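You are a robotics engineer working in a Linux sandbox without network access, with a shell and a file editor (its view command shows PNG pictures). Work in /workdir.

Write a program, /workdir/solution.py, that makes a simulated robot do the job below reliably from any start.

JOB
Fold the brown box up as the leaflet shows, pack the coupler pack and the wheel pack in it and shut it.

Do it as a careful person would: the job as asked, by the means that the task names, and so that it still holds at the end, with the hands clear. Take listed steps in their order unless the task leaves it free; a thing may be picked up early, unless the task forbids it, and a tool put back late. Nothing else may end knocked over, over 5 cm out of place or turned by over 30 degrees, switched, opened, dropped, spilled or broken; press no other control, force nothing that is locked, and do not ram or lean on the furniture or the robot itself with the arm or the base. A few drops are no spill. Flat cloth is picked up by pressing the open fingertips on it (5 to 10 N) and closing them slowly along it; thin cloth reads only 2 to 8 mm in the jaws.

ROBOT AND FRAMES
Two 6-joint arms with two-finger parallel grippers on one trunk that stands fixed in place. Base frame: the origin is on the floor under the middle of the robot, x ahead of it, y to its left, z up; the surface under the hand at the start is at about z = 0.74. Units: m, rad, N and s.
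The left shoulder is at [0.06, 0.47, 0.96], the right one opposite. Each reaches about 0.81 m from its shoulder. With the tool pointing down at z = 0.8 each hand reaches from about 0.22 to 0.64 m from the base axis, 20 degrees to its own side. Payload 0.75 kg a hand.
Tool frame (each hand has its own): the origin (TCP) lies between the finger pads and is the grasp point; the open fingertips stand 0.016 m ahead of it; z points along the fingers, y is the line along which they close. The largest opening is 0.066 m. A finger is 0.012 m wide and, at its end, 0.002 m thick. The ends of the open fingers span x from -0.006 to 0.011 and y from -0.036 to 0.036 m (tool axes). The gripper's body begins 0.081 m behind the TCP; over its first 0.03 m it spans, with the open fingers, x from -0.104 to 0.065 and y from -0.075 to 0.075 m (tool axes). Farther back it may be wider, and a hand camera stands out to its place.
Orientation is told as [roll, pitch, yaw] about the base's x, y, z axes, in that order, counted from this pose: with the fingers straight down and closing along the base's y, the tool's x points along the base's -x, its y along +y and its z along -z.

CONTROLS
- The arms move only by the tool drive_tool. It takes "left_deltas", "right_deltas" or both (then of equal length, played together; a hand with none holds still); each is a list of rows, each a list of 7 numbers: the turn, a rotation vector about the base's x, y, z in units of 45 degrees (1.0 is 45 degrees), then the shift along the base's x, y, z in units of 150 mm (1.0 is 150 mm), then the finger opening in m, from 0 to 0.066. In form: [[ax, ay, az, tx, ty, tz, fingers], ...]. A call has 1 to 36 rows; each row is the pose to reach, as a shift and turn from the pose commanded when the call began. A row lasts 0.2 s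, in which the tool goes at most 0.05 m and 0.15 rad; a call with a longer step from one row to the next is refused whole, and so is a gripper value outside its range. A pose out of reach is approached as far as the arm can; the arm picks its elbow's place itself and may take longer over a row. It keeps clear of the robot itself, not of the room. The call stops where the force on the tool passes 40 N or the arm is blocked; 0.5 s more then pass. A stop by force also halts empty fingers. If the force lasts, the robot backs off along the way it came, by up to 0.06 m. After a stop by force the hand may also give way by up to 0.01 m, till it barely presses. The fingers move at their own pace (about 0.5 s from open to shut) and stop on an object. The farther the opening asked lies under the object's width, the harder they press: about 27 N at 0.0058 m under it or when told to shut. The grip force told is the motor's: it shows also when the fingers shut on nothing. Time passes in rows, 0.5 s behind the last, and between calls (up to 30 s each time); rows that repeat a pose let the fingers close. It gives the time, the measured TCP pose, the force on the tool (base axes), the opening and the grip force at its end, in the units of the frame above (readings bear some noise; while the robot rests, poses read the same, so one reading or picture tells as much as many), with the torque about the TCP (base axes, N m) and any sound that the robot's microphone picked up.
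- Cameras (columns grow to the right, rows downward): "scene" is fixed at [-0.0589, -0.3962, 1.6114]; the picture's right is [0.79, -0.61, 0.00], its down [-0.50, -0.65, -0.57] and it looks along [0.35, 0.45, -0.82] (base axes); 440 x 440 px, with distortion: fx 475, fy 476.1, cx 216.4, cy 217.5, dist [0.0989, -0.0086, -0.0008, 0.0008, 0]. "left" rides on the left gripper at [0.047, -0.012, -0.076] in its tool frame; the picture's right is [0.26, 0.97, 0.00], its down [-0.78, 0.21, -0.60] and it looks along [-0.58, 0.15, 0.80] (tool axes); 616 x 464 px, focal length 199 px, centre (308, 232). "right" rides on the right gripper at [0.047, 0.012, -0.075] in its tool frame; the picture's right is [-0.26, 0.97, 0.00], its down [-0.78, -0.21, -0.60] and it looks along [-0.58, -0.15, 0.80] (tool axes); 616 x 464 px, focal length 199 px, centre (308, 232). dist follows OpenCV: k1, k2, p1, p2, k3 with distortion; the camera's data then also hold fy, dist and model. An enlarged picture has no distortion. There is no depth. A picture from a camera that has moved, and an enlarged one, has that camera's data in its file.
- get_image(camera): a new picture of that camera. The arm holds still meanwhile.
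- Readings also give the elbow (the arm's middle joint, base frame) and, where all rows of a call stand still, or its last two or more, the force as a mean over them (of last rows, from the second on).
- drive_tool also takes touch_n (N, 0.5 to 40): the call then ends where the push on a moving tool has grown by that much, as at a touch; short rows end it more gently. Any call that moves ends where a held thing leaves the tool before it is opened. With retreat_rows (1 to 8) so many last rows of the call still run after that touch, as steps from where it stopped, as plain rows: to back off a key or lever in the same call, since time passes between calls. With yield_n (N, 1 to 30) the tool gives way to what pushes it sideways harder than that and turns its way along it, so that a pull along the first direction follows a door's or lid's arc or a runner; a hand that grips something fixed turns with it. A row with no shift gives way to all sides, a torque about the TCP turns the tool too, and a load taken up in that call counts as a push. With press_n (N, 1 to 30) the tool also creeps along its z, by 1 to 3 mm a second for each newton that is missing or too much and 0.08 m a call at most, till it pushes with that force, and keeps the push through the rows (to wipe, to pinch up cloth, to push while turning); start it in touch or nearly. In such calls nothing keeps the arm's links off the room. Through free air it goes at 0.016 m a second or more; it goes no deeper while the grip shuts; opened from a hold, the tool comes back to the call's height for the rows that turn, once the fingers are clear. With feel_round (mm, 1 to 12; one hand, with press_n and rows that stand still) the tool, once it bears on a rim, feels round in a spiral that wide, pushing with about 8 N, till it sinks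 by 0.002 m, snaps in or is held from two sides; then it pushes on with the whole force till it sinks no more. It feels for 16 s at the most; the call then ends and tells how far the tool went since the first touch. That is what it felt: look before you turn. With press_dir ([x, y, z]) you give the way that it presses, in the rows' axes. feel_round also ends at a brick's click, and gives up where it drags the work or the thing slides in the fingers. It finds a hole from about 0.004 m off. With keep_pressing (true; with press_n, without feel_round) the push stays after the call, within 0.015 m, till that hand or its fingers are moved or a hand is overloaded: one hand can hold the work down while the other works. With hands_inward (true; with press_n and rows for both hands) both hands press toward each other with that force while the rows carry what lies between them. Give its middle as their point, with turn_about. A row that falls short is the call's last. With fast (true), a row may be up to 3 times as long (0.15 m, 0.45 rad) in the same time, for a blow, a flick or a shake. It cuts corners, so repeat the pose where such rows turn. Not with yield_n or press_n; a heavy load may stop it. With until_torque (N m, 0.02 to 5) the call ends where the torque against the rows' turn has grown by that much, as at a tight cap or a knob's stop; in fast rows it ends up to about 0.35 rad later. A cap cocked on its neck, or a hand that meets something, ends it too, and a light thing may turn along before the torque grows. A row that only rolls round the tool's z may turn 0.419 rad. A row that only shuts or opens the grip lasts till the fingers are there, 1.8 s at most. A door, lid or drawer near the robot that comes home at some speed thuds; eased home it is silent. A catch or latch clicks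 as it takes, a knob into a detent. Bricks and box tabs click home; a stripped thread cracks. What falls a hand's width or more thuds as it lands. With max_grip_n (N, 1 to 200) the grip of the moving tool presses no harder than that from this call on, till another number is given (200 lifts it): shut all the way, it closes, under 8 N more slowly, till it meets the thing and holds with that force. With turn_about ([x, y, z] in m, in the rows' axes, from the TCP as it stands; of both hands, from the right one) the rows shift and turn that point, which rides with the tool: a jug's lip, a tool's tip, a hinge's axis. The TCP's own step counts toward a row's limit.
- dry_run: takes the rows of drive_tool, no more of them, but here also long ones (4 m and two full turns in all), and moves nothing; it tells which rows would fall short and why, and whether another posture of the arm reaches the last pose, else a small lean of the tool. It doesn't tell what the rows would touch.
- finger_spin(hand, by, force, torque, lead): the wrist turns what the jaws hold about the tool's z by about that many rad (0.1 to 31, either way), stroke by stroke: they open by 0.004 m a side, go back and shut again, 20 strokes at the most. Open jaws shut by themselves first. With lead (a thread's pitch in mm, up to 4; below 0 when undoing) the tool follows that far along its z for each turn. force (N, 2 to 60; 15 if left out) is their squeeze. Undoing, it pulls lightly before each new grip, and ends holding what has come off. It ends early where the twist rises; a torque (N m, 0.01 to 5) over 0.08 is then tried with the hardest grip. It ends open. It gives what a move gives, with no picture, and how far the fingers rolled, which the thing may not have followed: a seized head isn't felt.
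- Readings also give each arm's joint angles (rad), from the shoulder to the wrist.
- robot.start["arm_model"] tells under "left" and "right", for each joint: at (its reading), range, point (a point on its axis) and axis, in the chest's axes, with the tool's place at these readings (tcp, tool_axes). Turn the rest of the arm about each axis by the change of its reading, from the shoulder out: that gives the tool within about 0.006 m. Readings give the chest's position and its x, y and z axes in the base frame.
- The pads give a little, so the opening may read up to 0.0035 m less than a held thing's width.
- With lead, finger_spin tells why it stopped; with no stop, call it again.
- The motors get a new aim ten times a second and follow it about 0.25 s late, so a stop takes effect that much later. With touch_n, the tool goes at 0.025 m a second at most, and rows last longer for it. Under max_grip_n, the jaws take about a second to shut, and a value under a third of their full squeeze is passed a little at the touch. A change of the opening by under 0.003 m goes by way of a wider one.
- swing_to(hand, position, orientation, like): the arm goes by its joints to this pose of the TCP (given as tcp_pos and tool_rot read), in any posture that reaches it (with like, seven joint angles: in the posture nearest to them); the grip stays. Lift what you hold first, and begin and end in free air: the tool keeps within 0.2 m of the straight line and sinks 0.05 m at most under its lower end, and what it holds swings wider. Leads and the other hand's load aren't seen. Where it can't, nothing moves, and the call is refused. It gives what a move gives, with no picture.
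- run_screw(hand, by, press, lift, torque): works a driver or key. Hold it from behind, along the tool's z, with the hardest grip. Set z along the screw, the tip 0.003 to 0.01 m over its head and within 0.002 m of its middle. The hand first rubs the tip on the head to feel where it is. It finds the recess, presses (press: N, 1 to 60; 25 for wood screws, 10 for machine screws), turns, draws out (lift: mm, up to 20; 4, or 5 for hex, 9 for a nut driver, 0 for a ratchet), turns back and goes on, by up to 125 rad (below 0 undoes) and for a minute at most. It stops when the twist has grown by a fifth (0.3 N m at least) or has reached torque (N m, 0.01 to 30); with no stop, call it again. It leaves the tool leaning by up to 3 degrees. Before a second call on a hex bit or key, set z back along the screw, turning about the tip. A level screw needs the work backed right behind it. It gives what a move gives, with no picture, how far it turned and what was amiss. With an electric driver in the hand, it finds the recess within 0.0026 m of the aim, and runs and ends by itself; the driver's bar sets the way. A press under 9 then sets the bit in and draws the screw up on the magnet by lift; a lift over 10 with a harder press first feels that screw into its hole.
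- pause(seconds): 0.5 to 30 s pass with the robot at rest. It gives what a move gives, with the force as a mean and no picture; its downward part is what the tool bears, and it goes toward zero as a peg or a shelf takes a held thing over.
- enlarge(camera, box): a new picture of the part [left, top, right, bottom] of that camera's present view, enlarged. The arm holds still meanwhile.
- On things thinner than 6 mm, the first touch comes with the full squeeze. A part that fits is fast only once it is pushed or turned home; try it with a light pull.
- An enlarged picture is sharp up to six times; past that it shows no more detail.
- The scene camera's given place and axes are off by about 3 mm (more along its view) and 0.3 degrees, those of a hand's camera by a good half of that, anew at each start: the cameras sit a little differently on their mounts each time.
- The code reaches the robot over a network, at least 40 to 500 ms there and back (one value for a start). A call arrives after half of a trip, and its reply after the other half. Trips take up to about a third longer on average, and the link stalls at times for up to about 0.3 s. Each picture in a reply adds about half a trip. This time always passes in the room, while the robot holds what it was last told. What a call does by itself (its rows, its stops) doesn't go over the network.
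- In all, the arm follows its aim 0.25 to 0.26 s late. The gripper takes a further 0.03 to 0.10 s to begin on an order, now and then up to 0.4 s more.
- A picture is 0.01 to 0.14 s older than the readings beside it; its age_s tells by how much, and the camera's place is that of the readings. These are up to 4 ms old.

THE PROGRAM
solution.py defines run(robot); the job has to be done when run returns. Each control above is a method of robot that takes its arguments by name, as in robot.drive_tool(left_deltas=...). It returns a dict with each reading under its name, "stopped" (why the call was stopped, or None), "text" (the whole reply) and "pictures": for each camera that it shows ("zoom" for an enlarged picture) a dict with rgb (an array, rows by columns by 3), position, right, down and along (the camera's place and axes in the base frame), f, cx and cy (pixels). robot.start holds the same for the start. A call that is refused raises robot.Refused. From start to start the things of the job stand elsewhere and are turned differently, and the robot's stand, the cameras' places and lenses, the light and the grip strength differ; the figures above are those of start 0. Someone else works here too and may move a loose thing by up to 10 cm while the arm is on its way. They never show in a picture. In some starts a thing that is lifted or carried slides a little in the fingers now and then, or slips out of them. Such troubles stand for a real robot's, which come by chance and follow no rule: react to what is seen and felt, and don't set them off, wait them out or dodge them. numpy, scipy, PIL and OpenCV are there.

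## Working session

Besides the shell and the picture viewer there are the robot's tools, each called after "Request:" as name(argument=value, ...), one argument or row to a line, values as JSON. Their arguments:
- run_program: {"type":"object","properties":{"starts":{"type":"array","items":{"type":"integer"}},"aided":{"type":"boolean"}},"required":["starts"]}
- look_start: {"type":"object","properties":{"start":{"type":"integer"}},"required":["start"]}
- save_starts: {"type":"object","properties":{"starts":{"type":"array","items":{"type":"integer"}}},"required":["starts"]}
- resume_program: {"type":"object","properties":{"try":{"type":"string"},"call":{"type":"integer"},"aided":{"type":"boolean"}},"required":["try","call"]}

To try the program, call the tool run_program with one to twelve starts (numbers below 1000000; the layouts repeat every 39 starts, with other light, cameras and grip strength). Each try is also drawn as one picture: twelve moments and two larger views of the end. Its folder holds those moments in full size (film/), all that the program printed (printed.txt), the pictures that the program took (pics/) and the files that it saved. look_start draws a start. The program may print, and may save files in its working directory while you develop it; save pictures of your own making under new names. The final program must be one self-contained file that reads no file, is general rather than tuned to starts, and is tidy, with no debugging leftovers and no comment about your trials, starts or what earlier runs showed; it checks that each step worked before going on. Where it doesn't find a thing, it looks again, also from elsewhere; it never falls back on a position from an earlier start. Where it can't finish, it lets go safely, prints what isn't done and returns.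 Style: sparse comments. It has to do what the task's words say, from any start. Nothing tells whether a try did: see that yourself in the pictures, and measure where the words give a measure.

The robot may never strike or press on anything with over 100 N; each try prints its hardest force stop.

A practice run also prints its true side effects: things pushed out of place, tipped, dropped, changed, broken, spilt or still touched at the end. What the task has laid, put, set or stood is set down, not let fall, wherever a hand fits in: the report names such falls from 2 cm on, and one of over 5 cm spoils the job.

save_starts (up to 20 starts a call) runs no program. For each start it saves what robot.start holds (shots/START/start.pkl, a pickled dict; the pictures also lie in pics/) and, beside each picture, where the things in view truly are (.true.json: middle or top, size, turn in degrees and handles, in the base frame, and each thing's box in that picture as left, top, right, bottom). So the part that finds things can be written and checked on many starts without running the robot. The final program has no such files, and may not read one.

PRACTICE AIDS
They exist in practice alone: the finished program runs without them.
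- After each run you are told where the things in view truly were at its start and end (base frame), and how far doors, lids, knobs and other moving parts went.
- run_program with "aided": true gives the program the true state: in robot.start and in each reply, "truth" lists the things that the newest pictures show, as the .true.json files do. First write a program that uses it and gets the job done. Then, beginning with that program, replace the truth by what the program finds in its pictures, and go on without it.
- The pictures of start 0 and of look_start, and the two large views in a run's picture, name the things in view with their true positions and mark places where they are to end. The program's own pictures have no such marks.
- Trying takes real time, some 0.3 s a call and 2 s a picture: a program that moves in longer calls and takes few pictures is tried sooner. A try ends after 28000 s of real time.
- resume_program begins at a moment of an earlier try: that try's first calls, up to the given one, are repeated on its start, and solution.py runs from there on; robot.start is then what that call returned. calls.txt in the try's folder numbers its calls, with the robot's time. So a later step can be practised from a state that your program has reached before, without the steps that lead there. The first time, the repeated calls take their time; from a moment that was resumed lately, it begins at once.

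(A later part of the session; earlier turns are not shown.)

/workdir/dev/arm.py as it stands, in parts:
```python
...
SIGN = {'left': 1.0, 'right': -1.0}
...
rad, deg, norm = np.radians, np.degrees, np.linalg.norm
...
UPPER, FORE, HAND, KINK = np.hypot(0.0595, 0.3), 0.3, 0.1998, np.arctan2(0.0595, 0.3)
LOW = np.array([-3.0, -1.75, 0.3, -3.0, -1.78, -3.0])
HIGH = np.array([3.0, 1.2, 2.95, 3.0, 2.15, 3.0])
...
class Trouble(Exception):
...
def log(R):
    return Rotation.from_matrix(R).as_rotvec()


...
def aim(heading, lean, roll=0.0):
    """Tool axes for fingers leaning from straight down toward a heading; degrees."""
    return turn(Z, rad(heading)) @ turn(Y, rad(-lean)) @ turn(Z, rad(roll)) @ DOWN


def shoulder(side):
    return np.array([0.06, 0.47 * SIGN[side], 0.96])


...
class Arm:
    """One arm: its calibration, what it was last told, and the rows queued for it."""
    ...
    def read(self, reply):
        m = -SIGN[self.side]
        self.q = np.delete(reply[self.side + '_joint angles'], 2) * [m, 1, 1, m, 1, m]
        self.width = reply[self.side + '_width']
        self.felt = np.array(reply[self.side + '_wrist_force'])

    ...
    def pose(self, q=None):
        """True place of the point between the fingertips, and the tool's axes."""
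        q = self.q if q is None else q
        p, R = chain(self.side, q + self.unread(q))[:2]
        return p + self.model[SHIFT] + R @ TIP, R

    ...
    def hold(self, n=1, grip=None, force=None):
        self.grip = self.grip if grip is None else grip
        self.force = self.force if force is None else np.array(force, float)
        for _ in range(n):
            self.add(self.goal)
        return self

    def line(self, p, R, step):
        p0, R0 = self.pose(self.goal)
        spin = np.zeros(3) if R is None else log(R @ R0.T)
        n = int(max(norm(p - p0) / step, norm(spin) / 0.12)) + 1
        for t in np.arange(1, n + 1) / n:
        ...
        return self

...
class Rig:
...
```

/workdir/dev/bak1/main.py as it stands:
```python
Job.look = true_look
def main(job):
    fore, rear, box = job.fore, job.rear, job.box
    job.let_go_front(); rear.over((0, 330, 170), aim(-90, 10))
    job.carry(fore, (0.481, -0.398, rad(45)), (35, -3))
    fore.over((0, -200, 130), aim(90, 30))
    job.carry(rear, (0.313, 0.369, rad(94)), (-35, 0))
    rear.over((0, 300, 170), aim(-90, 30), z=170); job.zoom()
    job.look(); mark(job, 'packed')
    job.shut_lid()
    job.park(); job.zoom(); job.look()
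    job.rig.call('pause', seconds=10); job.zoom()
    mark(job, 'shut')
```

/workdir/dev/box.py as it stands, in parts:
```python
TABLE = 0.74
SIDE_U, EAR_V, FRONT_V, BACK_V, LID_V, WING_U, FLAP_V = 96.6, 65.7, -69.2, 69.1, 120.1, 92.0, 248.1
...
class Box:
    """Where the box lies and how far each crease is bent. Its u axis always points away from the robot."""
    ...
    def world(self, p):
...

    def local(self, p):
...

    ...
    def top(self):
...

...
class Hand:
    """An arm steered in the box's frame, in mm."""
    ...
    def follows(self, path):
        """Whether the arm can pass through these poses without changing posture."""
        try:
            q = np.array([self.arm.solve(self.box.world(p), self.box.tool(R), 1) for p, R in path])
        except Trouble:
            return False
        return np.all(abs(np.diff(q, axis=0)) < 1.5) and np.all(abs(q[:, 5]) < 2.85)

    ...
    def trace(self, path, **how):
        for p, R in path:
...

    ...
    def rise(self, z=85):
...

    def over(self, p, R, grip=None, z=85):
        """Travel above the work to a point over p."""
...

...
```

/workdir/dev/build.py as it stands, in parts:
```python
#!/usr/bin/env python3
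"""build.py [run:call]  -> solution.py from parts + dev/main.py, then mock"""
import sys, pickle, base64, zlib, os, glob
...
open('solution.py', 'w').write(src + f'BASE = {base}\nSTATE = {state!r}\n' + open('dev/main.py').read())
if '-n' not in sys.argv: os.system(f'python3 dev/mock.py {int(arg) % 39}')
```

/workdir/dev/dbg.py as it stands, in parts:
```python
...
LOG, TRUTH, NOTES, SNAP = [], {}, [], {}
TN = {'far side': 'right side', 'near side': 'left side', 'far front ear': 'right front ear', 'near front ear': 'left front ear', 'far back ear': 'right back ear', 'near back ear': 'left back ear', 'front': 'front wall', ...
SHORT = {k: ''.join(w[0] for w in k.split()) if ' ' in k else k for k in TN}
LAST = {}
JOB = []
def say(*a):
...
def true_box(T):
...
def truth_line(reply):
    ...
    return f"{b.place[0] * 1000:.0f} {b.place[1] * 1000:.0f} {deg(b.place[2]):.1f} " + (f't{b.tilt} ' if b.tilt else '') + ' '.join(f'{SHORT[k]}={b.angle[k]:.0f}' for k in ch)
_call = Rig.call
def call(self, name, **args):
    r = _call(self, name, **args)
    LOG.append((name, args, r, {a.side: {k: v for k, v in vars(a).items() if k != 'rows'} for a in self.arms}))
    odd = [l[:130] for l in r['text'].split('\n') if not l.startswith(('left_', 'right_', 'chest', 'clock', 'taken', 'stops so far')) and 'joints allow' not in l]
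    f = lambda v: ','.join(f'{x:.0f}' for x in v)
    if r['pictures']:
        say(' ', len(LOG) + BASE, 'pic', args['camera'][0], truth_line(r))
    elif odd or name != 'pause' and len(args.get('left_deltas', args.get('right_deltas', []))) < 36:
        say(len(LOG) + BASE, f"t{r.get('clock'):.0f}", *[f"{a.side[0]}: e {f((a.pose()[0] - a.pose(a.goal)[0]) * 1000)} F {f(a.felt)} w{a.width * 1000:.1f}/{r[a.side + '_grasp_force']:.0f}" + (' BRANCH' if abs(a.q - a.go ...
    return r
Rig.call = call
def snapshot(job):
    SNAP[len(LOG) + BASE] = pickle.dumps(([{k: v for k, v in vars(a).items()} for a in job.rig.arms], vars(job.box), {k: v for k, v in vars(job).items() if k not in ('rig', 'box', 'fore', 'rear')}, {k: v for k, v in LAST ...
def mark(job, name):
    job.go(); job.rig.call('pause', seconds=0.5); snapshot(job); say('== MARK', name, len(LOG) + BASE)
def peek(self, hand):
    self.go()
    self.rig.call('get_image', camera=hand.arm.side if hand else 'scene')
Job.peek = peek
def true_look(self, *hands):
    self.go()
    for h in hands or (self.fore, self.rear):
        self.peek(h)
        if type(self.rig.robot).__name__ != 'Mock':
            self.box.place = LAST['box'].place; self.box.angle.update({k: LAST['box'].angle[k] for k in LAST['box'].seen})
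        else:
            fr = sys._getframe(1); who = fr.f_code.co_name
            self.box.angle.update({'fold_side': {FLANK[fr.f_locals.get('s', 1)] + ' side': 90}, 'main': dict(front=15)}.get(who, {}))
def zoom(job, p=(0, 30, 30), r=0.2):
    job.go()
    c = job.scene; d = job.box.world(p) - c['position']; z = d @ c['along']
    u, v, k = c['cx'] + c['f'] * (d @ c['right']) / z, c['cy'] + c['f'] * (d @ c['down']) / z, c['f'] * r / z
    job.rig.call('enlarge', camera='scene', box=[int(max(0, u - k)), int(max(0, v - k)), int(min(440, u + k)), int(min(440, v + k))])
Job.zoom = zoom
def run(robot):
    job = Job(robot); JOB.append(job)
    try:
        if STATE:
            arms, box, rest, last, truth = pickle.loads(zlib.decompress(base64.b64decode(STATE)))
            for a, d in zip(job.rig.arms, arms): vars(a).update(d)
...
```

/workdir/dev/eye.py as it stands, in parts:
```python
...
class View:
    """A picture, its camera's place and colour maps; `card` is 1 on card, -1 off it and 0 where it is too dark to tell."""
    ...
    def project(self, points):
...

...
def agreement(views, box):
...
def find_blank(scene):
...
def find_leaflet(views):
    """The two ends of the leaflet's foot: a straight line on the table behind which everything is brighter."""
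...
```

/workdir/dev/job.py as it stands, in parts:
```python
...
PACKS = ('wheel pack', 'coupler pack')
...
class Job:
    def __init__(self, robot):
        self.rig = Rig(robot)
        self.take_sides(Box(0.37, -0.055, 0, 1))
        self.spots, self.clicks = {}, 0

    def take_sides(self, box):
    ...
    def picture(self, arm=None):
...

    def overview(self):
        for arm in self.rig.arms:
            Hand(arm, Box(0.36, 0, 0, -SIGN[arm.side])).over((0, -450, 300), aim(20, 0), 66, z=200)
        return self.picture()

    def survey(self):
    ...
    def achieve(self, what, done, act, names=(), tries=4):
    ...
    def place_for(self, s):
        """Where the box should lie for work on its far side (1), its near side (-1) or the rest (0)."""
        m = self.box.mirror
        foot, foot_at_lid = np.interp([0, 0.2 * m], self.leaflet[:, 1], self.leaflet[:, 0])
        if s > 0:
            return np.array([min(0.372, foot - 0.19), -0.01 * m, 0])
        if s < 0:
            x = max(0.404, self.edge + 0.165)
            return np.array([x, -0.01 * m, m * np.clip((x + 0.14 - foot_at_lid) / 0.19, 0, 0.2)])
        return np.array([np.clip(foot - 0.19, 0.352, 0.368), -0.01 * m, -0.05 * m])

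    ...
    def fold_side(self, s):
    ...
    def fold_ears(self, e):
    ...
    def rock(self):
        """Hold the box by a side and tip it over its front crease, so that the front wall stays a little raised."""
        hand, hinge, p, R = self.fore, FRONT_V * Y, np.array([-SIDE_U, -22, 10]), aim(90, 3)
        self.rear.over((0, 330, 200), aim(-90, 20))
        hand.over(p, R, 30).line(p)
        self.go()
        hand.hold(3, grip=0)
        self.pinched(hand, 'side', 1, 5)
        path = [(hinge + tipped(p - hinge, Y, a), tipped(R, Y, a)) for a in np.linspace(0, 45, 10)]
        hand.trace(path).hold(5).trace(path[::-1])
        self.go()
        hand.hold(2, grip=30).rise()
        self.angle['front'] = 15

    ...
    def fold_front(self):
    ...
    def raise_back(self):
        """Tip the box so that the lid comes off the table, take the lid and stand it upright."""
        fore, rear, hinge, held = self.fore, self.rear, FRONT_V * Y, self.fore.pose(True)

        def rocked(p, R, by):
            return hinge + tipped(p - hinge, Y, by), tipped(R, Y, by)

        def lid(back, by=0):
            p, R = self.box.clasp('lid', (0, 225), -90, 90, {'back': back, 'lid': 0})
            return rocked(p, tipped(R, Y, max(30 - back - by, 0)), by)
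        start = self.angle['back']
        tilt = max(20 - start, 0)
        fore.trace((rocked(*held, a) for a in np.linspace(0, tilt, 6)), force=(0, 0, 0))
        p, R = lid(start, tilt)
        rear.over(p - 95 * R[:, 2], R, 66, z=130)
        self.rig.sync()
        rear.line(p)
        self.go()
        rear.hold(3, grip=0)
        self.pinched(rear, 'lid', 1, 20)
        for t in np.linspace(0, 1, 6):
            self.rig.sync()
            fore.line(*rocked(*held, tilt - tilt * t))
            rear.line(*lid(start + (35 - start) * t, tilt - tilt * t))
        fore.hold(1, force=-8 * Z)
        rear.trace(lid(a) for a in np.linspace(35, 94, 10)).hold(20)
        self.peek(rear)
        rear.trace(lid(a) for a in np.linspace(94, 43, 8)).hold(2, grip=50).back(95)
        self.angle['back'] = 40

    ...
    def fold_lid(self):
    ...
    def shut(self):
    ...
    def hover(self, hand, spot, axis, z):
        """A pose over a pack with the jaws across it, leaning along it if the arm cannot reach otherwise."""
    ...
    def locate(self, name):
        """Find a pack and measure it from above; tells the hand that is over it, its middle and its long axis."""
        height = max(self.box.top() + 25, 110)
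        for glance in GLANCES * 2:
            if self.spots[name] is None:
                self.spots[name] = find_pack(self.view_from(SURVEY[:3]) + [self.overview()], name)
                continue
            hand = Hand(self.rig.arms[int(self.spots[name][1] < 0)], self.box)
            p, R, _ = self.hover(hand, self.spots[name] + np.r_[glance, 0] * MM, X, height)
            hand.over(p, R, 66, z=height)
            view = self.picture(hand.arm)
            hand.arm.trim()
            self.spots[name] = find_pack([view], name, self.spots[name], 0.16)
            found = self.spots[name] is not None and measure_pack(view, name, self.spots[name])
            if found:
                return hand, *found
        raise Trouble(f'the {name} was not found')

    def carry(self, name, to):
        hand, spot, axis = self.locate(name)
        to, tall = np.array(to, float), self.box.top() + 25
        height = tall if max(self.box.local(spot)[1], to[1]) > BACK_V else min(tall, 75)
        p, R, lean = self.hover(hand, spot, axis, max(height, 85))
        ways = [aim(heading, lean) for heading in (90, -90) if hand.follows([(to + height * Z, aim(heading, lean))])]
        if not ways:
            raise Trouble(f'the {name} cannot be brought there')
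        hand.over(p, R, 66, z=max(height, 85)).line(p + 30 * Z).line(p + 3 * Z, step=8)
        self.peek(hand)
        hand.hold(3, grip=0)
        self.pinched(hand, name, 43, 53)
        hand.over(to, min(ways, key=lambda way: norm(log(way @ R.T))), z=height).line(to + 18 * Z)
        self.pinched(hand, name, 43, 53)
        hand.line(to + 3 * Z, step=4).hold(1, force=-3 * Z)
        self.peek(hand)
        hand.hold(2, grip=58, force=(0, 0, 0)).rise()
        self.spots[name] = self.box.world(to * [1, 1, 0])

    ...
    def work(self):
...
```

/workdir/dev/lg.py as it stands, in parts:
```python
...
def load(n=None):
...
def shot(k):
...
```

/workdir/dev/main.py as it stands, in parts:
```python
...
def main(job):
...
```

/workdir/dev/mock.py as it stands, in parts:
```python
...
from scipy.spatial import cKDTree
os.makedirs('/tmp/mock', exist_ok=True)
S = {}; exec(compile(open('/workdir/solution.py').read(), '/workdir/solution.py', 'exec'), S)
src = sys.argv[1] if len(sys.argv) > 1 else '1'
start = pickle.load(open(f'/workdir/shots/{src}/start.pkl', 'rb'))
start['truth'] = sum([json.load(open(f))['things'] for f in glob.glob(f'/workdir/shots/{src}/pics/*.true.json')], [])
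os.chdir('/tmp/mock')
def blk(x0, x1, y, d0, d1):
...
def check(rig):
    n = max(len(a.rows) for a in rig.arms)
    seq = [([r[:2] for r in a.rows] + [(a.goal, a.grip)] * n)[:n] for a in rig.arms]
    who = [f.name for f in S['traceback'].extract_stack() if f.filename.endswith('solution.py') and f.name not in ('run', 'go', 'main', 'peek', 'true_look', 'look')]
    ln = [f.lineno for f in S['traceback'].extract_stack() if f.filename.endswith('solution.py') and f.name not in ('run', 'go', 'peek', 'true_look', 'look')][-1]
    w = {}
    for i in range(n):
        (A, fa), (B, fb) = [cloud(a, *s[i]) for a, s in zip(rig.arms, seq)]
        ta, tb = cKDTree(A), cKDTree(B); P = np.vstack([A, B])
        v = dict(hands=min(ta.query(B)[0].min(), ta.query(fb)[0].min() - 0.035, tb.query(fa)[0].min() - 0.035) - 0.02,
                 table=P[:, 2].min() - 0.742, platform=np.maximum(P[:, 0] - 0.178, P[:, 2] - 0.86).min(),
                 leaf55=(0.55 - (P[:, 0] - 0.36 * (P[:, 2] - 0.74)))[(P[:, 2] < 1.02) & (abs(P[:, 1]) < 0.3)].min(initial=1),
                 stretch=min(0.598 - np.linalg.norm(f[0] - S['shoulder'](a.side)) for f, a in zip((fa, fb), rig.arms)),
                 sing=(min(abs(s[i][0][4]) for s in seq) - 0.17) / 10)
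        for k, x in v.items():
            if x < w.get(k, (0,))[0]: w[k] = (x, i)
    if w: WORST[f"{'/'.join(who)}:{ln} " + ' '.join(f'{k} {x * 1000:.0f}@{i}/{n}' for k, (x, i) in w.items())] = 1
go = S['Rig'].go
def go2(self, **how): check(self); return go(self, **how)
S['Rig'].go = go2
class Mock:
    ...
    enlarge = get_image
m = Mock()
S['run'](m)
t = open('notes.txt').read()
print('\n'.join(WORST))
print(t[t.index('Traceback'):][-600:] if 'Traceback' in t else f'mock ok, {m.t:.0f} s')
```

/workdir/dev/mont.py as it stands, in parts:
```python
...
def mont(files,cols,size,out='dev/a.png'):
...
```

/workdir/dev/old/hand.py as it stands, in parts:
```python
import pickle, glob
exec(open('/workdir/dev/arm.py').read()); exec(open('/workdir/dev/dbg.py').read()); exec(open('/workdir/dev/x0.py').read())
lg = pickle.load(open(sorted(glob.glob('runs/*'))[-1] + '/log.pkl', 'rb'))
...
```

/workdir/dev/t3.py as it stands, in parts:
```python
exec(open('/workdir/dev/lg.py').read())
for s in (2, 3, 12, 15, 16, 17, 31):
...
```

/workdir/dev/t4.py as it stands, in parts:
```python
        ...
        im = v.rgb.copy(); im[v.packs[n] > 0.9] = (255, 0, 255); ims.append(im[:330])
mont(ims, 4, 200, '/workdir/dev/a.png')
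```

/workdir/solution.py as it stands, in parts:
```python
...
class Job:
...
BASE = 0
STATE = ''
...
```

```bash
cd /workdir; cp dev/dbg.py dev/old/dbg_v1.py; cp dev/mock.py dev/old/mock_v1.py; python3 - <<'EOF'
s = open('dev/dbg.py').read()
a = s.index("_call = Rig.call")
s = s[:a] + '''_call = Rig.call
def call(self, name, **args):
    r = _call(self, name, **args)
    slim = dict(r, pictures={c: {k: v for k, v in p.items() if k != 'rgb'} for c, p in r['pictures'].items()})
    LOG.append((name, args, slim, {a.side: {k: v for k, v in vars(a).items() if k != 'rows'} for a in self.arms}))
    odd = [l[:130] for l in r['text'].split('\\n') if not l.startswith(('left_', 'right_', 'chest', 'clock', 'taken', 'stops so far')) and 'joints allow' not in l]
    f = lambda v: ','.join(f'{x:.0f}' for x in v)
    st = [x.name for x in traceback.extract_stack()]
    if r['pictures']:
        t = truth_line(r)
        if 'view_from' not in st: say(' ', len(LOG) + BASE, 'pic', args['camera'][0], t)
    elif odd or name != 'pause' and 'view_from' not in st and len(args.get('left_deltas', args.get('right_deltas', []))) < 36:
        say(len(LOG) + BASE, f"t{r.get('clock'):.0f}", [x for x in st if x not in ('go', 'call', 'peek', 'pinched', 'picture')][-1], *[f"{a.side[0]}: e {f((a.pose()[0] - a.pose(a.goal)[0]) * 1000)} F {f(a.felt)} w{a.width * 1000:.1f}/{r[a.side + '_grasp_force']:.0f}" + (' BRANCH' if abs(a.q - a.goal).max() > 0.6 else '') for a in self.arms if a.side + '_deltas' in args], *[('!! ' if 'click' not in o else '** ') + o for o in odd])
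    LAST['clock'] = r.get('clock', LAST.get('clock', 0))
    return r
Rig.call = call
def snapshot(job):
    d = {k: v for k, v in vars(job).items() if k not in ('rig', 'views')}
    SNAP[len(LOG) + BASE] = pickle.dumps(([vars(a) for a in job.rig.arms], job.rig.clicks, vars(job.box), {k: v for k, v in d.items() if k not in ('box', 'fore', 'rear', 'hands', 'angle')}, {k: v for k, v in LAST.items() if k != 'box'}, TRUTH))
def peek(self, hand):
    self.go()
    if PEEK: self.rig.call('get_image', camera=hand.arm.side if hand else 'scene')
Job.peek = peek
LOOKS = []
def report(self, what, names, before):
    t = LAST.get('box'); b = self.box
    LOOKS.append((len(LOG), len(self.views), names, before, (b.place.copy(), dict(b.angle)), b.mirror, t and (t.place, t.angle)))
    e = (b.place - (t.place if t else 0)) * [1000, 1000, 57.3]
    say('##', what, len(LOG) + BASE, f"t{LAST['clock']:.0f} at {b.place[0] * 1000:.0f} {b.place[1] * 1000:.0f} {deg(b.place[2]):.1f}" + (f" err {e[0]:.1f} {e[1]:.1f} {e[2]:.1f}" if t else '') + f" q{agreement(self.views, b):.2f}/{len(self.views)}",
        *[f"{SHORT[n]}={b.angle[n]:.0f}" + (f"({t.angle[n]:.0f})" if t else '') for n in TN if n in names or t and abs(t.angle[n] - b.angle[n]) > 9])
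    snapshot(self)
_look, _survey = Job.look, Job.survey
def look(self, *names):
    before = self.box.place.copy(), dict(self.box.angle)
    try: _look(self, *names)
    finally: report(self, 'look', names, before)
def survey(self):
    try: _survey(self)
    finally: report(self, 'survey', (), None)
    say('## edge', round(self.edge, 3), 'leaflet', (self.leaflet.ravel() * 1000).round(), [v if v is None else (v[:2] * 1000).round() for v in self.spots.values()])
Job.look, Job.survey = look, survey
def print(*a): say('!!', *a)
def zoom(job, p=(0, 30, 30), r=0.2):
    job.go()
    c = job.scene; d = job.box.world(p) - c['position']; z = d @ c['along']
    u, v, k = c['cx'] + c['f'] * (d @ c['right']) / z, c['cy'] + c['f'] * (d @ c['down']) / z, c['f'] * r / z
    job.rig.call('enlarge', camera='scene', box=[int(max(0, u - k)), int(max(0, v - k)), int(min(440, u + k)), int(min(440, v + k))])
Job.zoom = zoom
def run(robot):
    if STATE:
        job = Job.__new__(Job); rig = job.rig = Rig.__new__(Rig); rig.robot = robot
        arms, rig.clicks, box, rest, last, truth = pickle.loads(zlib.decompress(base64.b64decode(STATE)))
        rig.arms = [Arm.__new__(Arm) for _ in arms]
        for a, d in zip(rig.arms, arms): vars(a).update(d)
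        b = Box(0, 0, 0, 1); vars(b).update(box); job.take_sides(b); vars(job).update(rest); LAST.update(last); TRUTH.update(truth)
    else:
        job = Job(robot); truth_line(robot.start)
        job.scene = {k: v for k, v in robot.start['pictures']['scene'].items() if k != 'rgb'}
    JOB.append(job)
    try:
        main(job); say('## DONE')
    except Exception as e:
        tb = traceback.extract_tb(e.__traceback__)
        say('!! Traceback', ' '.join(f'{f.name}:{f.lineno}' for f in tb), '|', repr(e))
    pickle.dump(LOG, open('log.pkl', 'wb')); pickle.dump(SNAP, open('snap.pkl', 'wb')); pickle.dump(LOOKS, open('looks.pkl', 'wb'))
    open('notes.txt', 'w').write('\\n'.join(NOTES) + '\\n')
'''
open('dev/dbg.py', 'w').write(s)
s = open('dev/mock.py').read()
s = s.replace("leaf55=(0.55 - (P[:, 0] - 0.36 * (P[:, 2] - 0.74)))[(P[:, 2] < 1.02) & (abs(P[:, 1]) < 0.3)].min(initial=1)", "leaf=(np.interp(P[:, 1], LEAF[:, 1], LEAF[:, 0]) - 0.01 - (P[:, 0] - 0.36 * (P[:, 2] - 0.74)))[(P[:, 2] < 1.02) & (abs(P[:, 1] - LEAF[:, 1].mean()) < 0.22)].min(initial=1)")
s = s.replace("def go2(self, **how): check(self); return go(self, **how)", "def go2(self): check(self); return go(self)")
s = s.replace("('run', 'go', 'main', 'peek', 'true_look', 'look')", "('run', 'go', 'main', 'peek', 'look', 'work', 'achieve', 'act', 'pinched', 'picture')")
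s = s.replace("m = Mock()\n", '''m = Mock()
T = {t['name']: t for t in start['truth']}
LEAF = pickle.load(open('/workdir/dev/leaf.pkl', 'rb'))[int(src)]
class V:
    def __init__(s, p, arm=None): s.arm = arm
def find_pack(views, name, around=(0.4, 0), within=0.6):
    p = S['JOB'][0].spots.get(name, np.r_[T[name]['centre'][:2], 0.74])
    return p if np.linalg.norm(p[:2] - around[:2]) < within else None
def pinched(self, hand, name, *a):
    self.go()
    if name == 'front wall': self.rig.clicks += 0.5
S.update(View=V, find_blank=lambda s: S['true_box'](T), fit=lambda *a, **k: 0, agreement=lambda *a: 1, track=lambda *a: True, measure_mount=lambda v: 0,
         find_edge=lambda v: 0.29 if src == '16' else 0.2, find_leaflet=lambda v: LEAF, find_pack=find_pack,
         measure_pack=lambda v, n, p: (p, S['turn'](S['Z'], np.radians(T[n]['yaw']))[:, 0]))
S['Job'].pinched = pinched
''')
s = s.replace("print(t[t.index('Traceback'):][-600:] if 'Traceback' in t else f'mock ok, {m.t:.0f} s')", "print('\\n'.join(dict.fromkeys(l for l in t.split('\\n') if l.startswith('!!'))), f'mock {m.t:.0f} s')")
s = s.replace("os.makedirs('/tmp/mock', exist_ok=True)\n", "").replace("os.chdir('/tmp/mock')", "os.makedirs('/tmp/mock' + src, exist_ok=True); os.chdir('/tmp/mock' + src)")
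open('dev/mock.py', 'w').write(s)
open('dev/main.py', 'w').write('PEEK = True\ndef main(job):\n    job.work()\n')
EOF
cat > dev/t5.py <<'EOF'
exec(open('/workdir/dev/lg.py').read())
out, ims = [], []
for k in range(39):
    st, T = shot(k); TRUTH.update(T); tb = true_box(T); v = View(st['pictures']['scene']); b = find_blank(v)
    f = find_leaflet([v]); im = v.rgb.copy(); p = np.int32(v.project(np.c_[f, [TABLE] * 2])); cv2.line(im, tuple(p[0]), tuple(p[1]), (255, 0, 255), 4); cv2.putText(im, str(k), (5, 430), 0, 2, (255, 0, 255), 4); ims.append(im)
    out.append(f + tb.place[:2] - b.place[:2])
pickle.dump(out, open('/workdir/dev/leaf.pkl', 'wb')); mont(ims, 10, 150, '/workdir/dev/a.png')
print([(k, *np.int32(np.interp([-0.15, 0, 0.2], f[:, 1], f[:, 0]) * 1000).tolist()) for k, f in enumerate(out) if f[:, 0].min() < 0.57])
EOF
cd dev; python3 t5.py
```

```text
(no output)
```

View /workdir/dev/a.png

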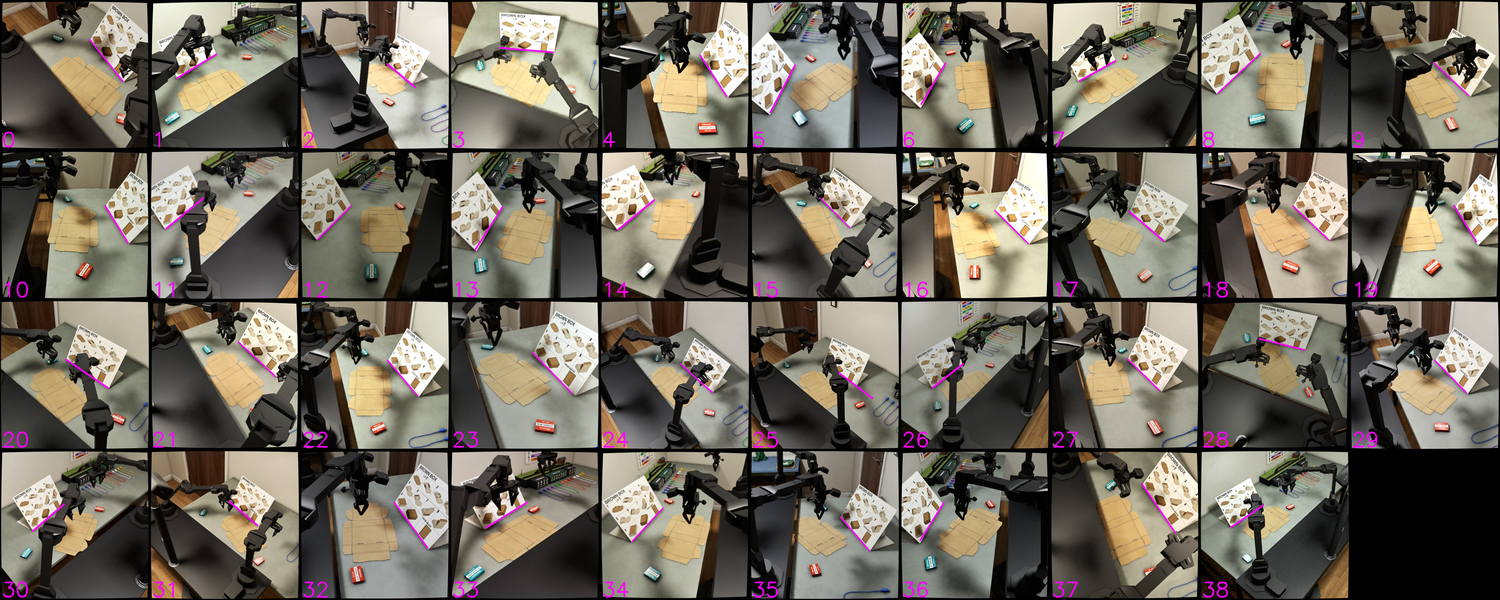

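```bash
cd /workdir; sed -i '2a del print' dev/lg.py; cd dev; python3 t5.py; cd ..; time python3 dev/build.py 1; for s in 15 2; do echo == $s; python3 dev/mock.py $s; done
```

```text
[(0, 525, 554, 593), (3, 650, 615, 569), (6, 553, 585, 620), (9, 570, 540, 503), (15, 520, 515, 508), (19, 642, 613, 570), (24, 569, 559, 551), (26, 572, 574, 577), (33, 591, 570, 568), (35, 656, 608, 543), (37, 607, 583, 551)]
fold_side/raise_side:859 hands -5@13/15
fold_front/roll_front:943 hands -4@4/5
fold_lid/raise_back:1025 hands -13@15/36
fold_lid/let_go_front:996 hands -13@0/24
pack/view_from:730 stretch -6@4/18
pack/<lambda>/carry:1159 hands -18@25/34
pack/view_from:730 hands -18@4/17
 mock 541 s
== 15
fold_side/raise_side:859 hands -5@13/15
fold_ears/fold_ear:884 platform -2@28/32
fold_ears/fold_ear:886 platform -2@0/31
fold_front/rock:919 platform -5@15/25
fold_front/roll_front:943 hands -4@4/5
fold_lid/raise_back:1025 hands -13@15/36
fold_lid/let_go_front:996 hands -13@0/24
fold_lid/fold_wing:1037 leaf -7@19/20
fold_lid/fold_wing:1039 leaf -7@0/31
pack/<lambda>/carry:1159 hands -17@22/32
pack/view_from:730 hands -17@5/16
 mock 566 s
== 2
fold_side/raise_side:859 hands -5@13/15
fold_front/roll_front:943 hands -4@4/5
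fold_lid/raise_back:1025 hands -13@15/36
fold_lid/let_go_front:996 hands -13@0/24
!! While trying to pack the wheel pack: the wheel pack cannot be brought there.
!! Traceback run:1309 main:1319 work:1193 pack:1180 achieve:795 | Trouble('could not pack the wheel pack') mock 514 s
real	0m5.525s
user	0m5.678s
sys	0m0.028s
```

```bash
cd /workdir; sed -n '/^STATE/,$p' runs/040_*/solution.py | tail -n +2; cut -c1-150 runs/040_*/notes.txt;  sed -n '/^STATE/,$p' runs/043_*/solution.py | tail -n +2; cut -c1-150 runs/043_*/notes.txt
```

```text
Job.look = true_look
def main(job):
    fore, rear, box = job.fore, job.rear, job.box
    R = aim(90, 0, -90); p = np.array([0, FRONT_V + 3.3, 16]); hinge = FRONT_V * Y
    tilt = lambda p, R, a: (hinge + tipped(p - hinge, Y, a), tipped(R, Y, a))
    spot = (0, 225)
    def lid(t, back, lid=0, lean=0):
        q, Q = box.clasp('lid', spot, -90, 90, dict(back=back, lid=lid))
        return tilt(q, tipped(Q, Y, lean), t)
    q, Q = lid(20, -6, -2, 18)
    rear.over(q - 90 * Q[:, 2], Q, 66, z=130)
    fore.over(p, R, 26).line(p); job.go()
    fore.hold(3, grip=0).trace(tilt(p, R, a) for a in np.linspace(0, 20, 6))
    job.zoom((0, 100, 60), 0.25); job.peek(rear)
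    rear.line(q, Q); job.peek(rear)
    rear.hold(3, grip=0); job.zoom((0, 100, 60), 0.25)
    for t in np.linspace(0, 1, 6):
        fore.line(*tilt(p, R, 20 - 20 * t)); rear.line(*lid(20 - 20 * t, -6 + 41 * t, -2 + 2 * t, 18 - 18 * t)); job.rig.sync()
    fore.hold(1, force=-8 * Z)
    job.zoom((0, 100, 60), 0.25)
    rear.trace(lid(0, a) for a in np.linspace(35, 92, 10))
    job.zoom((0, 100, 60), 0.25); job.peek(rear)
    job.rig.call('pause', seconds=4)
    rear.trace(lid(0, a) for a in np.linspace(92, 45, 8)); job.go()
    rear.hold(2, grip=50).back(90)
    job.zoom((0, 100, 60), 0.25); job.look(rear)
    mark(job, 'back')
158 t382 l: e -2,-1,-0 F 2,0,2 w66.0/0 r: e -1,0,3 F 0,0,2 w26.0/0
159 t385 r: e -1,1,3 F 5,6,-4 w8.3/30
  160 pic s 369 -13 -6.0 t20 back=-1
  161 pic l 369 -13 -6.0 t20 
162 t387 l: e 1,-0,1 F -6,2,5 w66.0/0
  163 pic l 369 -13 -6.0 t20 
164 t388 l: e 3,-4,3 F -4,0,6 w3.7/30
  165 pic s 369 -13 -6.0 t16 inner=101 back=-5 lid=10 flap=4
166 t390 l: e 2,2,-1 F 0,3,-7 w1.9/30 r: e 1,-0,2 F -3,-7,10 w8.3/30
  167 pic s 370 -9 -6.0 t2 back=22 lid=12 flap=1
168 t393 l: e 2,2,3 F -6,12,-1 w1.9/30
  169 pic s 370 -9 -6.0 t1 back=85 lid=7
  170 pic l 370 -9 -6.0 t1 
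172 t400 l: e 2,-1,2 F 2,-2,1 w1.9/30
173 t402 l: e 1,-1,-0 F 0,-1,-5 w49.8/0
  174 pic s 369 -9 -5.8 back=40 lid=0
  175 pic l 369 -9 -5.8 
== MARK back 176
Job.look = true_look
def main(job):
    fore, rear, box = job.fore, job.rear, job.box
    Zm = lambda: job.zoom((0, 150, 80), 0.2)
    for s in (1, -1):
        job.fold_wing(s); Zm()
    job.look(rear); mark(job, 'wings')
    job.fold_flap(120); Zm()
    job.look(rear); mark(job, 'flap')
177 t410 l: e 1,-2,3 F -9,4,3 w49.8/0
178 t417 l: e 4,3,1 F 2,1,4 w2.7/30
  179 pic l 369 -8 -5.8 lid=-4 fw=153 flap=-45
  180 pic s 369 -8 -5.8 
182 t429 l: e 1,0,2 F 1,-1,-5 w29.9/0
  183 pic s 370 -8 -6.4 lid=-2 fw=91 flap=-23
184 t432 l: e 0,-0,0 F -4,4,3 w50.0/0
185 t440 l: e 2,-0,2 F -7,3,0 w2.6/30
  186 pic l 369 -7 -6.0 t1 ns=89 back=38 nw=154 flap=-46
  187 pic s 369 -7 -6.0 t1 
189 t451 l: e 2,-1,-0 F 0,-0,-6 w29.9/0
  190 pic s 368 -7 -5.5 back=40 nw=91 flap=-25
  191 pic l 368 -7 -5.5 
== MARK wings 192
193 t458 l: e 1,-1,1 F 2,-0,3 w50.0/0
194 t463 l: e 2,-3,4 F -5,8,2 w1.9/30
  195 pic l 369 -7 -5.9 back=19 lid=0 flap=117
  196 pic s 369 -7 -5.9 
198 t470 l: e 1,-2,1 F 2,0,-5 w39.9/0
  199 pic s 369 -7 -5.8 back=33 flap=66
  200 pic l 369 -7 -5.8 
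== MARK flap 201
```

```bash
cd /workdir; sed -i 's/^LOW = np.array(\[-3.0, -1.75, 0.3,/LOW = np.array([-3.0, -1.75, 0.48,/' dev/arm.py; python3 - <<'EOF'
s = open('dev/job.py').read()
s = s.replace("np.linspace(35, 94, 10)", "np.linspace(35, 92, 10)").replace("np.linspace(94, 43, 8)", "np.linspace(92, 43, 8)")
s = s.replace("        self.spots, self.clicks = {}, 0\n", "")
s = s.replace('''    def overview(self):
        for arm in self.rig.arms:
            Hand(arm, Box(0.36, 0, 0, -SIGN[arm.side])).over((0, -450, 300), aim(20, 0), 66, z=200)
        return self.picture()
''', '''    def stand_aside(self, arm):
        Hand(arm, Box(0.33, 0, 0, -SIGN[arm.side])).over((0, -400, 260), aim(70, 0), 66, z=200)

    def overview(self):
        for arm in self.rig.arms:
            self.stand_aside(arm)
        return self.picture()
''')
s = s.replace("        self.rear.over((0, 330, 200), aim(-90, 20))\n", "        self.stand_aside(self.rear.arm)\n")
s = s.replace('''            hand = Hand(self.rig.arms[int(self.spots[name][1] < 0)], self.box)
''', '''            hand, other = sorted(self.hands, key=lambda one: norm(shoulder(one.arm.side) - self.spots[name]))
            self.stand_aside(other.arm)
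''')
a, b = s.index("    def carry("), s.index("def run(robot)")
s = s[:a] + '''    def carry(self, name, hand, spot, axis, to):
        tall = self.box.top() + 25
        height = tall if max(self.box.local(spot)[1], to[1]) > BACK_V else min(tall, 75)
        p, R, lean = self.hover(hand, spot, axis, max(height, 85))
        ways = sorted((aim(90, lean), aim(-90, lean)), key=lambda way: norm(log(way @ R.T)))
        paths = [[(p + height * Z, R), (0.15 * p + 0.85 * to + height * Z, way), (to + min(height, 75) * Z, way), (to + 18 * Z, way)] for way in ways]
        if not any(map(hand.follows, paths)):
            raise Trouble(f'the {name} cannot be brought to its place')
        hand.over(p, R, 66, z=max(height, 85)).line(p + 30 * Z).line(p + 3 * Z, step=8)
        self.peek(hand)
        hand.hold(3, grip=0)
        self.pinched(hand, name, 43, 53)
        hand.trace(next(filter(hand.follows, paths)))
        self.pinched(hand, name, 43, 53)
        hand.line(to + 3 * Z, step=4).hold(1, force=-3 * Z)
        self.peek(hand)
        hand.hold(2, grip=58, force=(0, 0, 0)).rise()
        self.spots[name] = self.box.world(to * [1, 1, 0])

    def make_room(self, name):
        """Move a pack aside if it lies where the blank or the hands have to go."""
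        def aside():
            return self.spots[name] is not None and not -0.27 < self.spots[name][1] * m < 0.33

        def act(_):
            hand, spot, axis = self.locate(name)
            self.spots[name] = spot
            if not aside():
                to = max(spot[0], self.edge + 0.06), m * (0.345 if spot[1] * m > 0 else -0.29), TABLE
                self.carry(name, hand, spot, axis, self.box.local(to))
        m = self.box.mirror
        self.achieve(f'move the {name} aside', aside, act)

    def pack(self, name, other):
        def inside(which):
            return find_pack(self.views, which, self.box.place, 0.06)

        def act(_):
            taken = inside(other)
            hand, spot, axis = self.locate(name)
            far = hand is self.fore if taken is None else self.box.local(taken)[0] < 0
            self.carry(name, hand, spot, axis, np.array([35 if far else -35, 6, 3]))
        self.achieve(f'pack the {name}', lambda: inside(name) is not None, act, ['back', 'lid', 'flap'], tries=5)

    def work(self):
        self.survey()
        for name in PACKS:
            self.make_room(name)
        for s in (1, -1):
            self.fold_side(s)
        for e in (-1, 1):
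            self.fold_ears(e)
        self.fold_front()
        self.fold_lid()
        self.pack(*PACKS[::self.box.mirror])
        self.pack(*PACKS[::-self.box.mirror])
        self.shut()


''' + s[b:]
open('dev/job.py', 'w').write(s)
EOF
python3 dev/build.py 1; cat > dev/mockall.sh <<'EOF'
cd /workdir; seq 0 38 | xargs -P2 -I{} sh -c 'python3 dev/mock.py {} | sed "s/^/{} /"' > /tmp/mockall.txt
python3 - <<'P'
import re, collections
d = collections.defaultdict(list)
for l in open('/tmp/mockall.txt'):
    w = l.split()
    if '!!' in l or 'Error' in l: print(l.strip()[:200])
    else:
        for k, v in re.findall(r' (\w+) (-?\d+)@', l): d[w[1], k].append((int(v), int(w[0])))
for k, v in d.items(): print(*k, len(v), sorted(v)[:4])
P
EOF
time sh dev/mockall.sh
```

```text
!! Traceback run:1320 main:1330 work:1194 survey:1297 survey:754 find_pack:58 | AttributeError("'Job' object has no attribute 'spots'") mock 21 s
0 !! Traceback run:1320 main:1330 work:1194 survey:1297 survey:754 find_pack:58 | AttributeError("'Job' object has no attribute 'spots'") mock 20 s
1 !! Traceback run:1320 main:1330 work:1194 survey:1297 survey:754 find_pack:58 | AttributeError("'Job' object has no attribute 'spots'") mock 21 s
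2 !! Traceback run:1320 main:1330 work:1194 survey:1297 survey:754 find_pack:58 | AttributeError("'Job' object has no attribute 'spots'") mock 20 s
3 !! Traceback run:1320 main:1330 work:1194 survey:1297 survey:754 find_pack:58 | AttributeError("'Job' object has no attribute 'spots'") mock 20 s
4 !! Traceback run:1320 main:1330 work:1194 survey:1297 survey:754 find_pack:58 | AttributeError("'Job' object has no attribute 'spots'") mock 21 s
5 !! Traceback run:1320 main:1330 work:1194 survey:1297 survey:754 find_pack:58 | AttributeError("'Job' object has no attribute 'spots'") mock 21 s
6 !! Traceback run:1320 main:1330 work:1194 survey:1297 survey:754 find_pack:58 | AttributeError("'Job' object has no attribute 'spots'") mock 21 s
7 !! Traceback run:1320 main:1330 work:1194 survey:1297 survey:754 find_pack:58 | AttributeError("'Job' object has no attribute 'spots'") mock 23 s
8 !! Traceback run:1320 main:1330 work:1194 survey:1297 survey:754 find_pack:58 | AttributeError("'Job' object has no attribute 'spots'") mock 21 s
9 !! Traceback run:1320 main:1330 work:1194 survey:1297 survey:754 find_pack:58 | AttributeError("'Job' object has no attribute 'spots'") mock 21 s
10 !! Traceback run:1320 main:1330 work:1194 survey:1297 survey:754 find_pack:58 | AttributeError("'Job' object has no attribute 'spots'") mock 20 s
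11 !! Traceback run:1320 main:1330 work:1194 survey:1297 survey:754 find_pack:58 | AttributeError("'Job' object has no attribute 'spots'") mock 20 s
12 !! Traceback run:1320 main:1330 work:1194 survey:1297 survey:754 find_pack:58 | AttributeError("'Job' object has no attribute 'spots'") mock 20 s
13 !! Traceback run:1320 main:1330 work:1194 survey:1297 survey:754 find_pack:58 | AttributeError("'Job' object has no attribute 'spots'") mock 21 s
14 !! Traceback run:1320 main:1330 work:1194 survey:1297 survey:754 find_pack:58 | AttributeError("'Job' object has no attribute 'spots'") mock 21 s
15 !! Traceback run:1320 main:1330 work:1194 survey:1297 survey:754 find_pack:58 | AttributeError("'Job' object has no attribute 'spots'") mock 20 s
16 !! Traceback run:1320 main:1330 work:1194 survey:1297 survey:754 find_pack:58 | AttributeError("'Job' object has no attribute 'spots'") mock 21 s
17 !! Traceback run:1320 main:1330 work:1194 survey:1297 survey:754 find_pack:58 | AttributeError("'Job' object has no attribute 'spots'") mock 20 s
18 !! Traceback run:1320 main:1330 work:1194 survey:1297 survey:754 find_pack:58 | AttributeError("'Job' object has no attribute 'spots'") mock 20 s
19 !! Traceback run:1320 main:1330 work:1194 survey:1297 survey:754 find_pack:58 | AttributeError("'Job' object has no attribute 'spots'") mock 21 s
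20 !! Traceback run:1320 main:1330 work:1194 survey:1297 survey:754 find_pack:58 | AttributeError("'Job' object has no attribute 'spots'") mock 20 s
21 !! Traceback run:1320 main:1330 work:1194 survey:1297 survey:754 find_pack:58 | AttributeError("'Job' object has no attribute 'spots'") mock 21 s
22 !! Traceback run:1320 main:1330 work:1194 survey:1297 survey:754 find_pack:58 | AttributeError("'Job' object has no attribute 'spots'") mock 21 s
23 !! Traceback run:1320 main:1330 work:1194 survey:1297 survey:754 find_pack:58 | AttributeError("'Job' object has no attribute 'spots'") mock 21 s
24 !! Traceback run:1320 main:1330 work:1194 survey:1297 survey:754 find_pack:58 | AttributeError("'Job' object has no attribute 'spots'") mock 21 s
25 !! Traceback run:1320 main:1330 work:1194 survey:1297 survey:754 find_pack:58 | AttributeError("'Job' object has no attribute 'spots'") mock 20 s
26 !! Traceback run:1320 main:1330 work:1194 survey:1297 survey:754 find_pack:58 | AttributeError("'Job' object has no attribute 'spots'") mock 22 s
27 !! Traceback run:1320 main:1330 work:1194 survey:1297 survey:754 find_pack:58 | AttributeError("'Job' object has no attribute 'spots'") mock 20 s
28 !! Traceback run:1320 main:1330 work:1194 survey:1297 survey:754 find_pack:58 | AttributeError("'Job' object has no attribute 'spots'") mock 21 s
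29 !! Traceback run:1320 main:1330 work:1194 survey:1297 survey:754 find_pack:58 | AttributeError("'Job' object has no attribute 'spots'") mock 21 s
30 !! Traceback run:1320 main:1330 work:1194 survey:1297 survey:754 find_pack:58 | AttributeError("'Job' object has no attribute 'spots'") mock 21 s
31 !! Traceback run:1320 main:1330 work:1194 survey:1297 survey:754 find_pack:58 | AttributeError("'Job' object has no attribute 'spots'") mock 22 s
32 !! Traceback run:1320 main:1330 work:1194 survey:1297 survey:754 find_pack:58 | AttributeError("'Job' object has no attribute 'spots'") mock 21 s
33 !! Traceback run:1320 main:1330 work:1194 survey:1297 survey:754 find_pack:58 | AttributeError("'Job' object has no attribute 'spots'") mock 21 s
34 !! Traceback run:1320 main:1330 work:1194 survey:1297 survey:754 find_pack:58 | AttributeError("'Job' object has no attribute 'spots'") mock 23 s
35 !! Traceback run:1320 main:1330 work:1194 survey:1297 survey:754 find_pack:58 | AttributeError("'Job' object has no attribute 'spots'") mock 19 s
36 !! Traceback run:1320 main:1330 work:1194 survey:1297 survey:754 find_pack:58 | AttributeError("'Job' object has no attribute 'spots'") mock 20 s
37 !! Traceback run:1320 main:1330 work:1194 survey:1297 survey:754 find_pack:58 | AttributeError("'Job' object has no attribute 'spots'") mock 20 s
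38 !! Traceback run:1320 main:1330 work:1194 survey:1297 survey:754 find_pack:58 | AttributeError("'Job' object has no attribute 'spots'") mock 20 s
real	0m13.645s
user	0m25.203s
sys	0m1.514s
```

```bash
cd /workdir; python3 - <<'EOF'
s = open('dev/job.py').read()
s = s.replace("        self.take_sides(Box(0.37, -0.055, 0, 1))\n", "        self.take_sides(Box(0.36, 0, 0, 1))\n        self.views, self.spots, self.edge, self.leaflet = [], {}, None, None\n")
open('dev/job.py', 'w').write(s)
EOF
python3 dev/build.py 1 | tail -3; sh dev/mockall.sh | head -40
```

```text
pack/view_from:730 stretch -2@3/15
pack/view_from:730 hands -10@8/17
 mock 543 s
7 !! While trying to pack the wheel pack: the wheel pack cannot be brought to its place.
7 !! Traceback run:1321 main:1331 work:1204 pack:1192 achieve:798 | Trouble('could not pack the wheel pack') mock 535 s
16 !! While trying to pack the coupler pack: the coupler pack cannot be brought to its place.
16 !! Traceback run:1321 main:1331 work:1205 pack:1192 achieve:798 | Trouble('could not pack the coupler pack') mock 545 s
23 !! While trying to pack the wheel pack: the wheel pack cannot be brought to its place.
23 !! Traceback run:1321 main:1331 work:1204 pack:1192 achieve:798 | Trouble('could not pack the wheel pack') mock 518 s
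24 !! While trying to pack the wheel pack: the wheel pack cannot be brought to its place.
24 !! Traceback run:1321 main:1331 work:1204 pack:1192 achieve:798 | Trouble('could not pack the wheel pack') mock 536 s
28 !! While trying to pack the coupler pack: the coupler pack cannot be brought to its place.
28 !! Traceback run:1321 main:1331 work:1205 pack:1192 achieve:798 | Trouble('could not pack the coupler pack') mock 565 s
37 !! While trying to pack the coupler pack: the coupler pack cannot be brought to its place.
37 !! Traceback run:1321 main:1331 work:1205 pack:1192 achieve:798 | Trouble('could not pack the coupler pack') mock 561 s
fold_side/raise_side:862 hands 39 [(-5, 0), (-5, 1), (-5, 2), (-5, 3)]
fold_front/roll_front:946 hands 39 [(-4, 0), (-4, 1), (-4, 2), (-4, 3)]
fold_lid/raise_back:1028 hands 39 [(-4, 0), (-4, 1), (-4, 2), (-4, 3)]
fold_lid/let_go_front:999 hands 39 [(-4, 0), (-4, 1), (-4, 2), (-4, 3)]
pack/view_from:730 stretch 34 [(-2, 1), (-2, 2), (-2, 4), (-2, 6)]
pack/view_from:730 hands 25 [(-10, 1), (-10, 4), (-10, 5), (-10, 8)]
fold_side/raise_side:849 leaf 1 [(-17, 0)]
fold_side/raise_side:852 leaf 1 [(-14, 0)]
fold_side/raise_side:856 leaf 1 [(-8, 0)]
fold_side/slide:829 sing 1 [(-4, 5)]
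fold_side/slide:792 sing 1 [(-4, 5)]
pack/locate:720 stretch 2 [(-1, 7), (-1, 34)]
pack/let_go:783 stretch 2 [(-1, 7), (-1, 7)]
fold_ears/fold_ear:887 platform 2 [(-2, 9), (-2, 15)]
fold_ears/fold_ear:889 platform 2 [(-2, 9), (-2, 15)]
fold_front/rock:922 platform 2 [(-5, 9), (-5, 15)]
fold_lid/fold_wing:1040 leaf 1 [(-7, 15)]
fold_lid/fold_wing:1042 leaf 1 [(-7, 15)]
```

```bash
cd /workdir; sed -i 's/axis=0)) < 1.5) and/axis=0)) < 3) and/' dev/box.py; sed -i 's/^LOW = np.array(\[-3.0, -1.75, 0.48,/LOW = np.array([-3.0, -1.75, 0.52,/' dev/arm.py; python3 - <<'EOF'
s = open('dev/job.py').read()
s = s.replace('''        foot, foot_at_lid = np.interp([0, 0.2 * m], self.leaflet[:, 1], self.leaflet[:, 0])
        if s > 0:
            return np.array([min(0.372, foot - 0.19), -0.01 * m, 0])''', '''        at_front, at_floor, at_lid = np.interp(m * np.array([-0.12, 0, 0.2]), self.leaflet[:, 1], self.leaflet[:, 0])
        if s > 0:
            return np.array([min(0.372, at_front - 0.19, at_floor - 0.19), -0.01 * m, 0])''')
s = s.replace("foot_at_lid", "at_lid").replace("np.clip(foot - 0.19, 0.352, 0.368)", "np.clip(min(at_floor, at_lid) - 0.18, 0.356, 0.368)")
s = s.replace('''np.array([35 if far else -35, 6, 3]))
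''', '''np.array([35 if far else -35, 6, 3]))
            self.stand_aside(hand.arm)
''')
open('dev/job.py', 'w').write(s)
EOF
python3 dev/build.py 1 -n; sh dev/mockall.sh | head -30
```

```text
fold_side/raise_side:862 hands 39 [(-5, 0), (-5, 1), (-5, 2), (-5, 3)]
fold_front/roll_front:946 hands 39 [(-4, 0), (-4, 1), (-4, 2), (-4, 3)]
fold_lid/raise_back:1028 hands 39 [(-4, 0), (-4, 1), (-4, 2), (-4, 3)]
fold_lid/let_go_front:999 hands 39 [(-4, 0), (-4, 1), (-4, 2), (-4, 3)]
fold_side/slide:829 sing 1 [(-4, 5)]
fold_side/slide:792 sing 1 [(-4, 5)]
fold_front/rock:922 platform 2 [(-1, 9), (-1, 15)]
fold_lid/fold_wing:1042 leaf 2 [(-11, 15), (-1, 9)]
fold_lid/fold_wing:1040 leaf 1 [(-11, 15)]
pack:792 stretch 1 [(-1, 35)]
```

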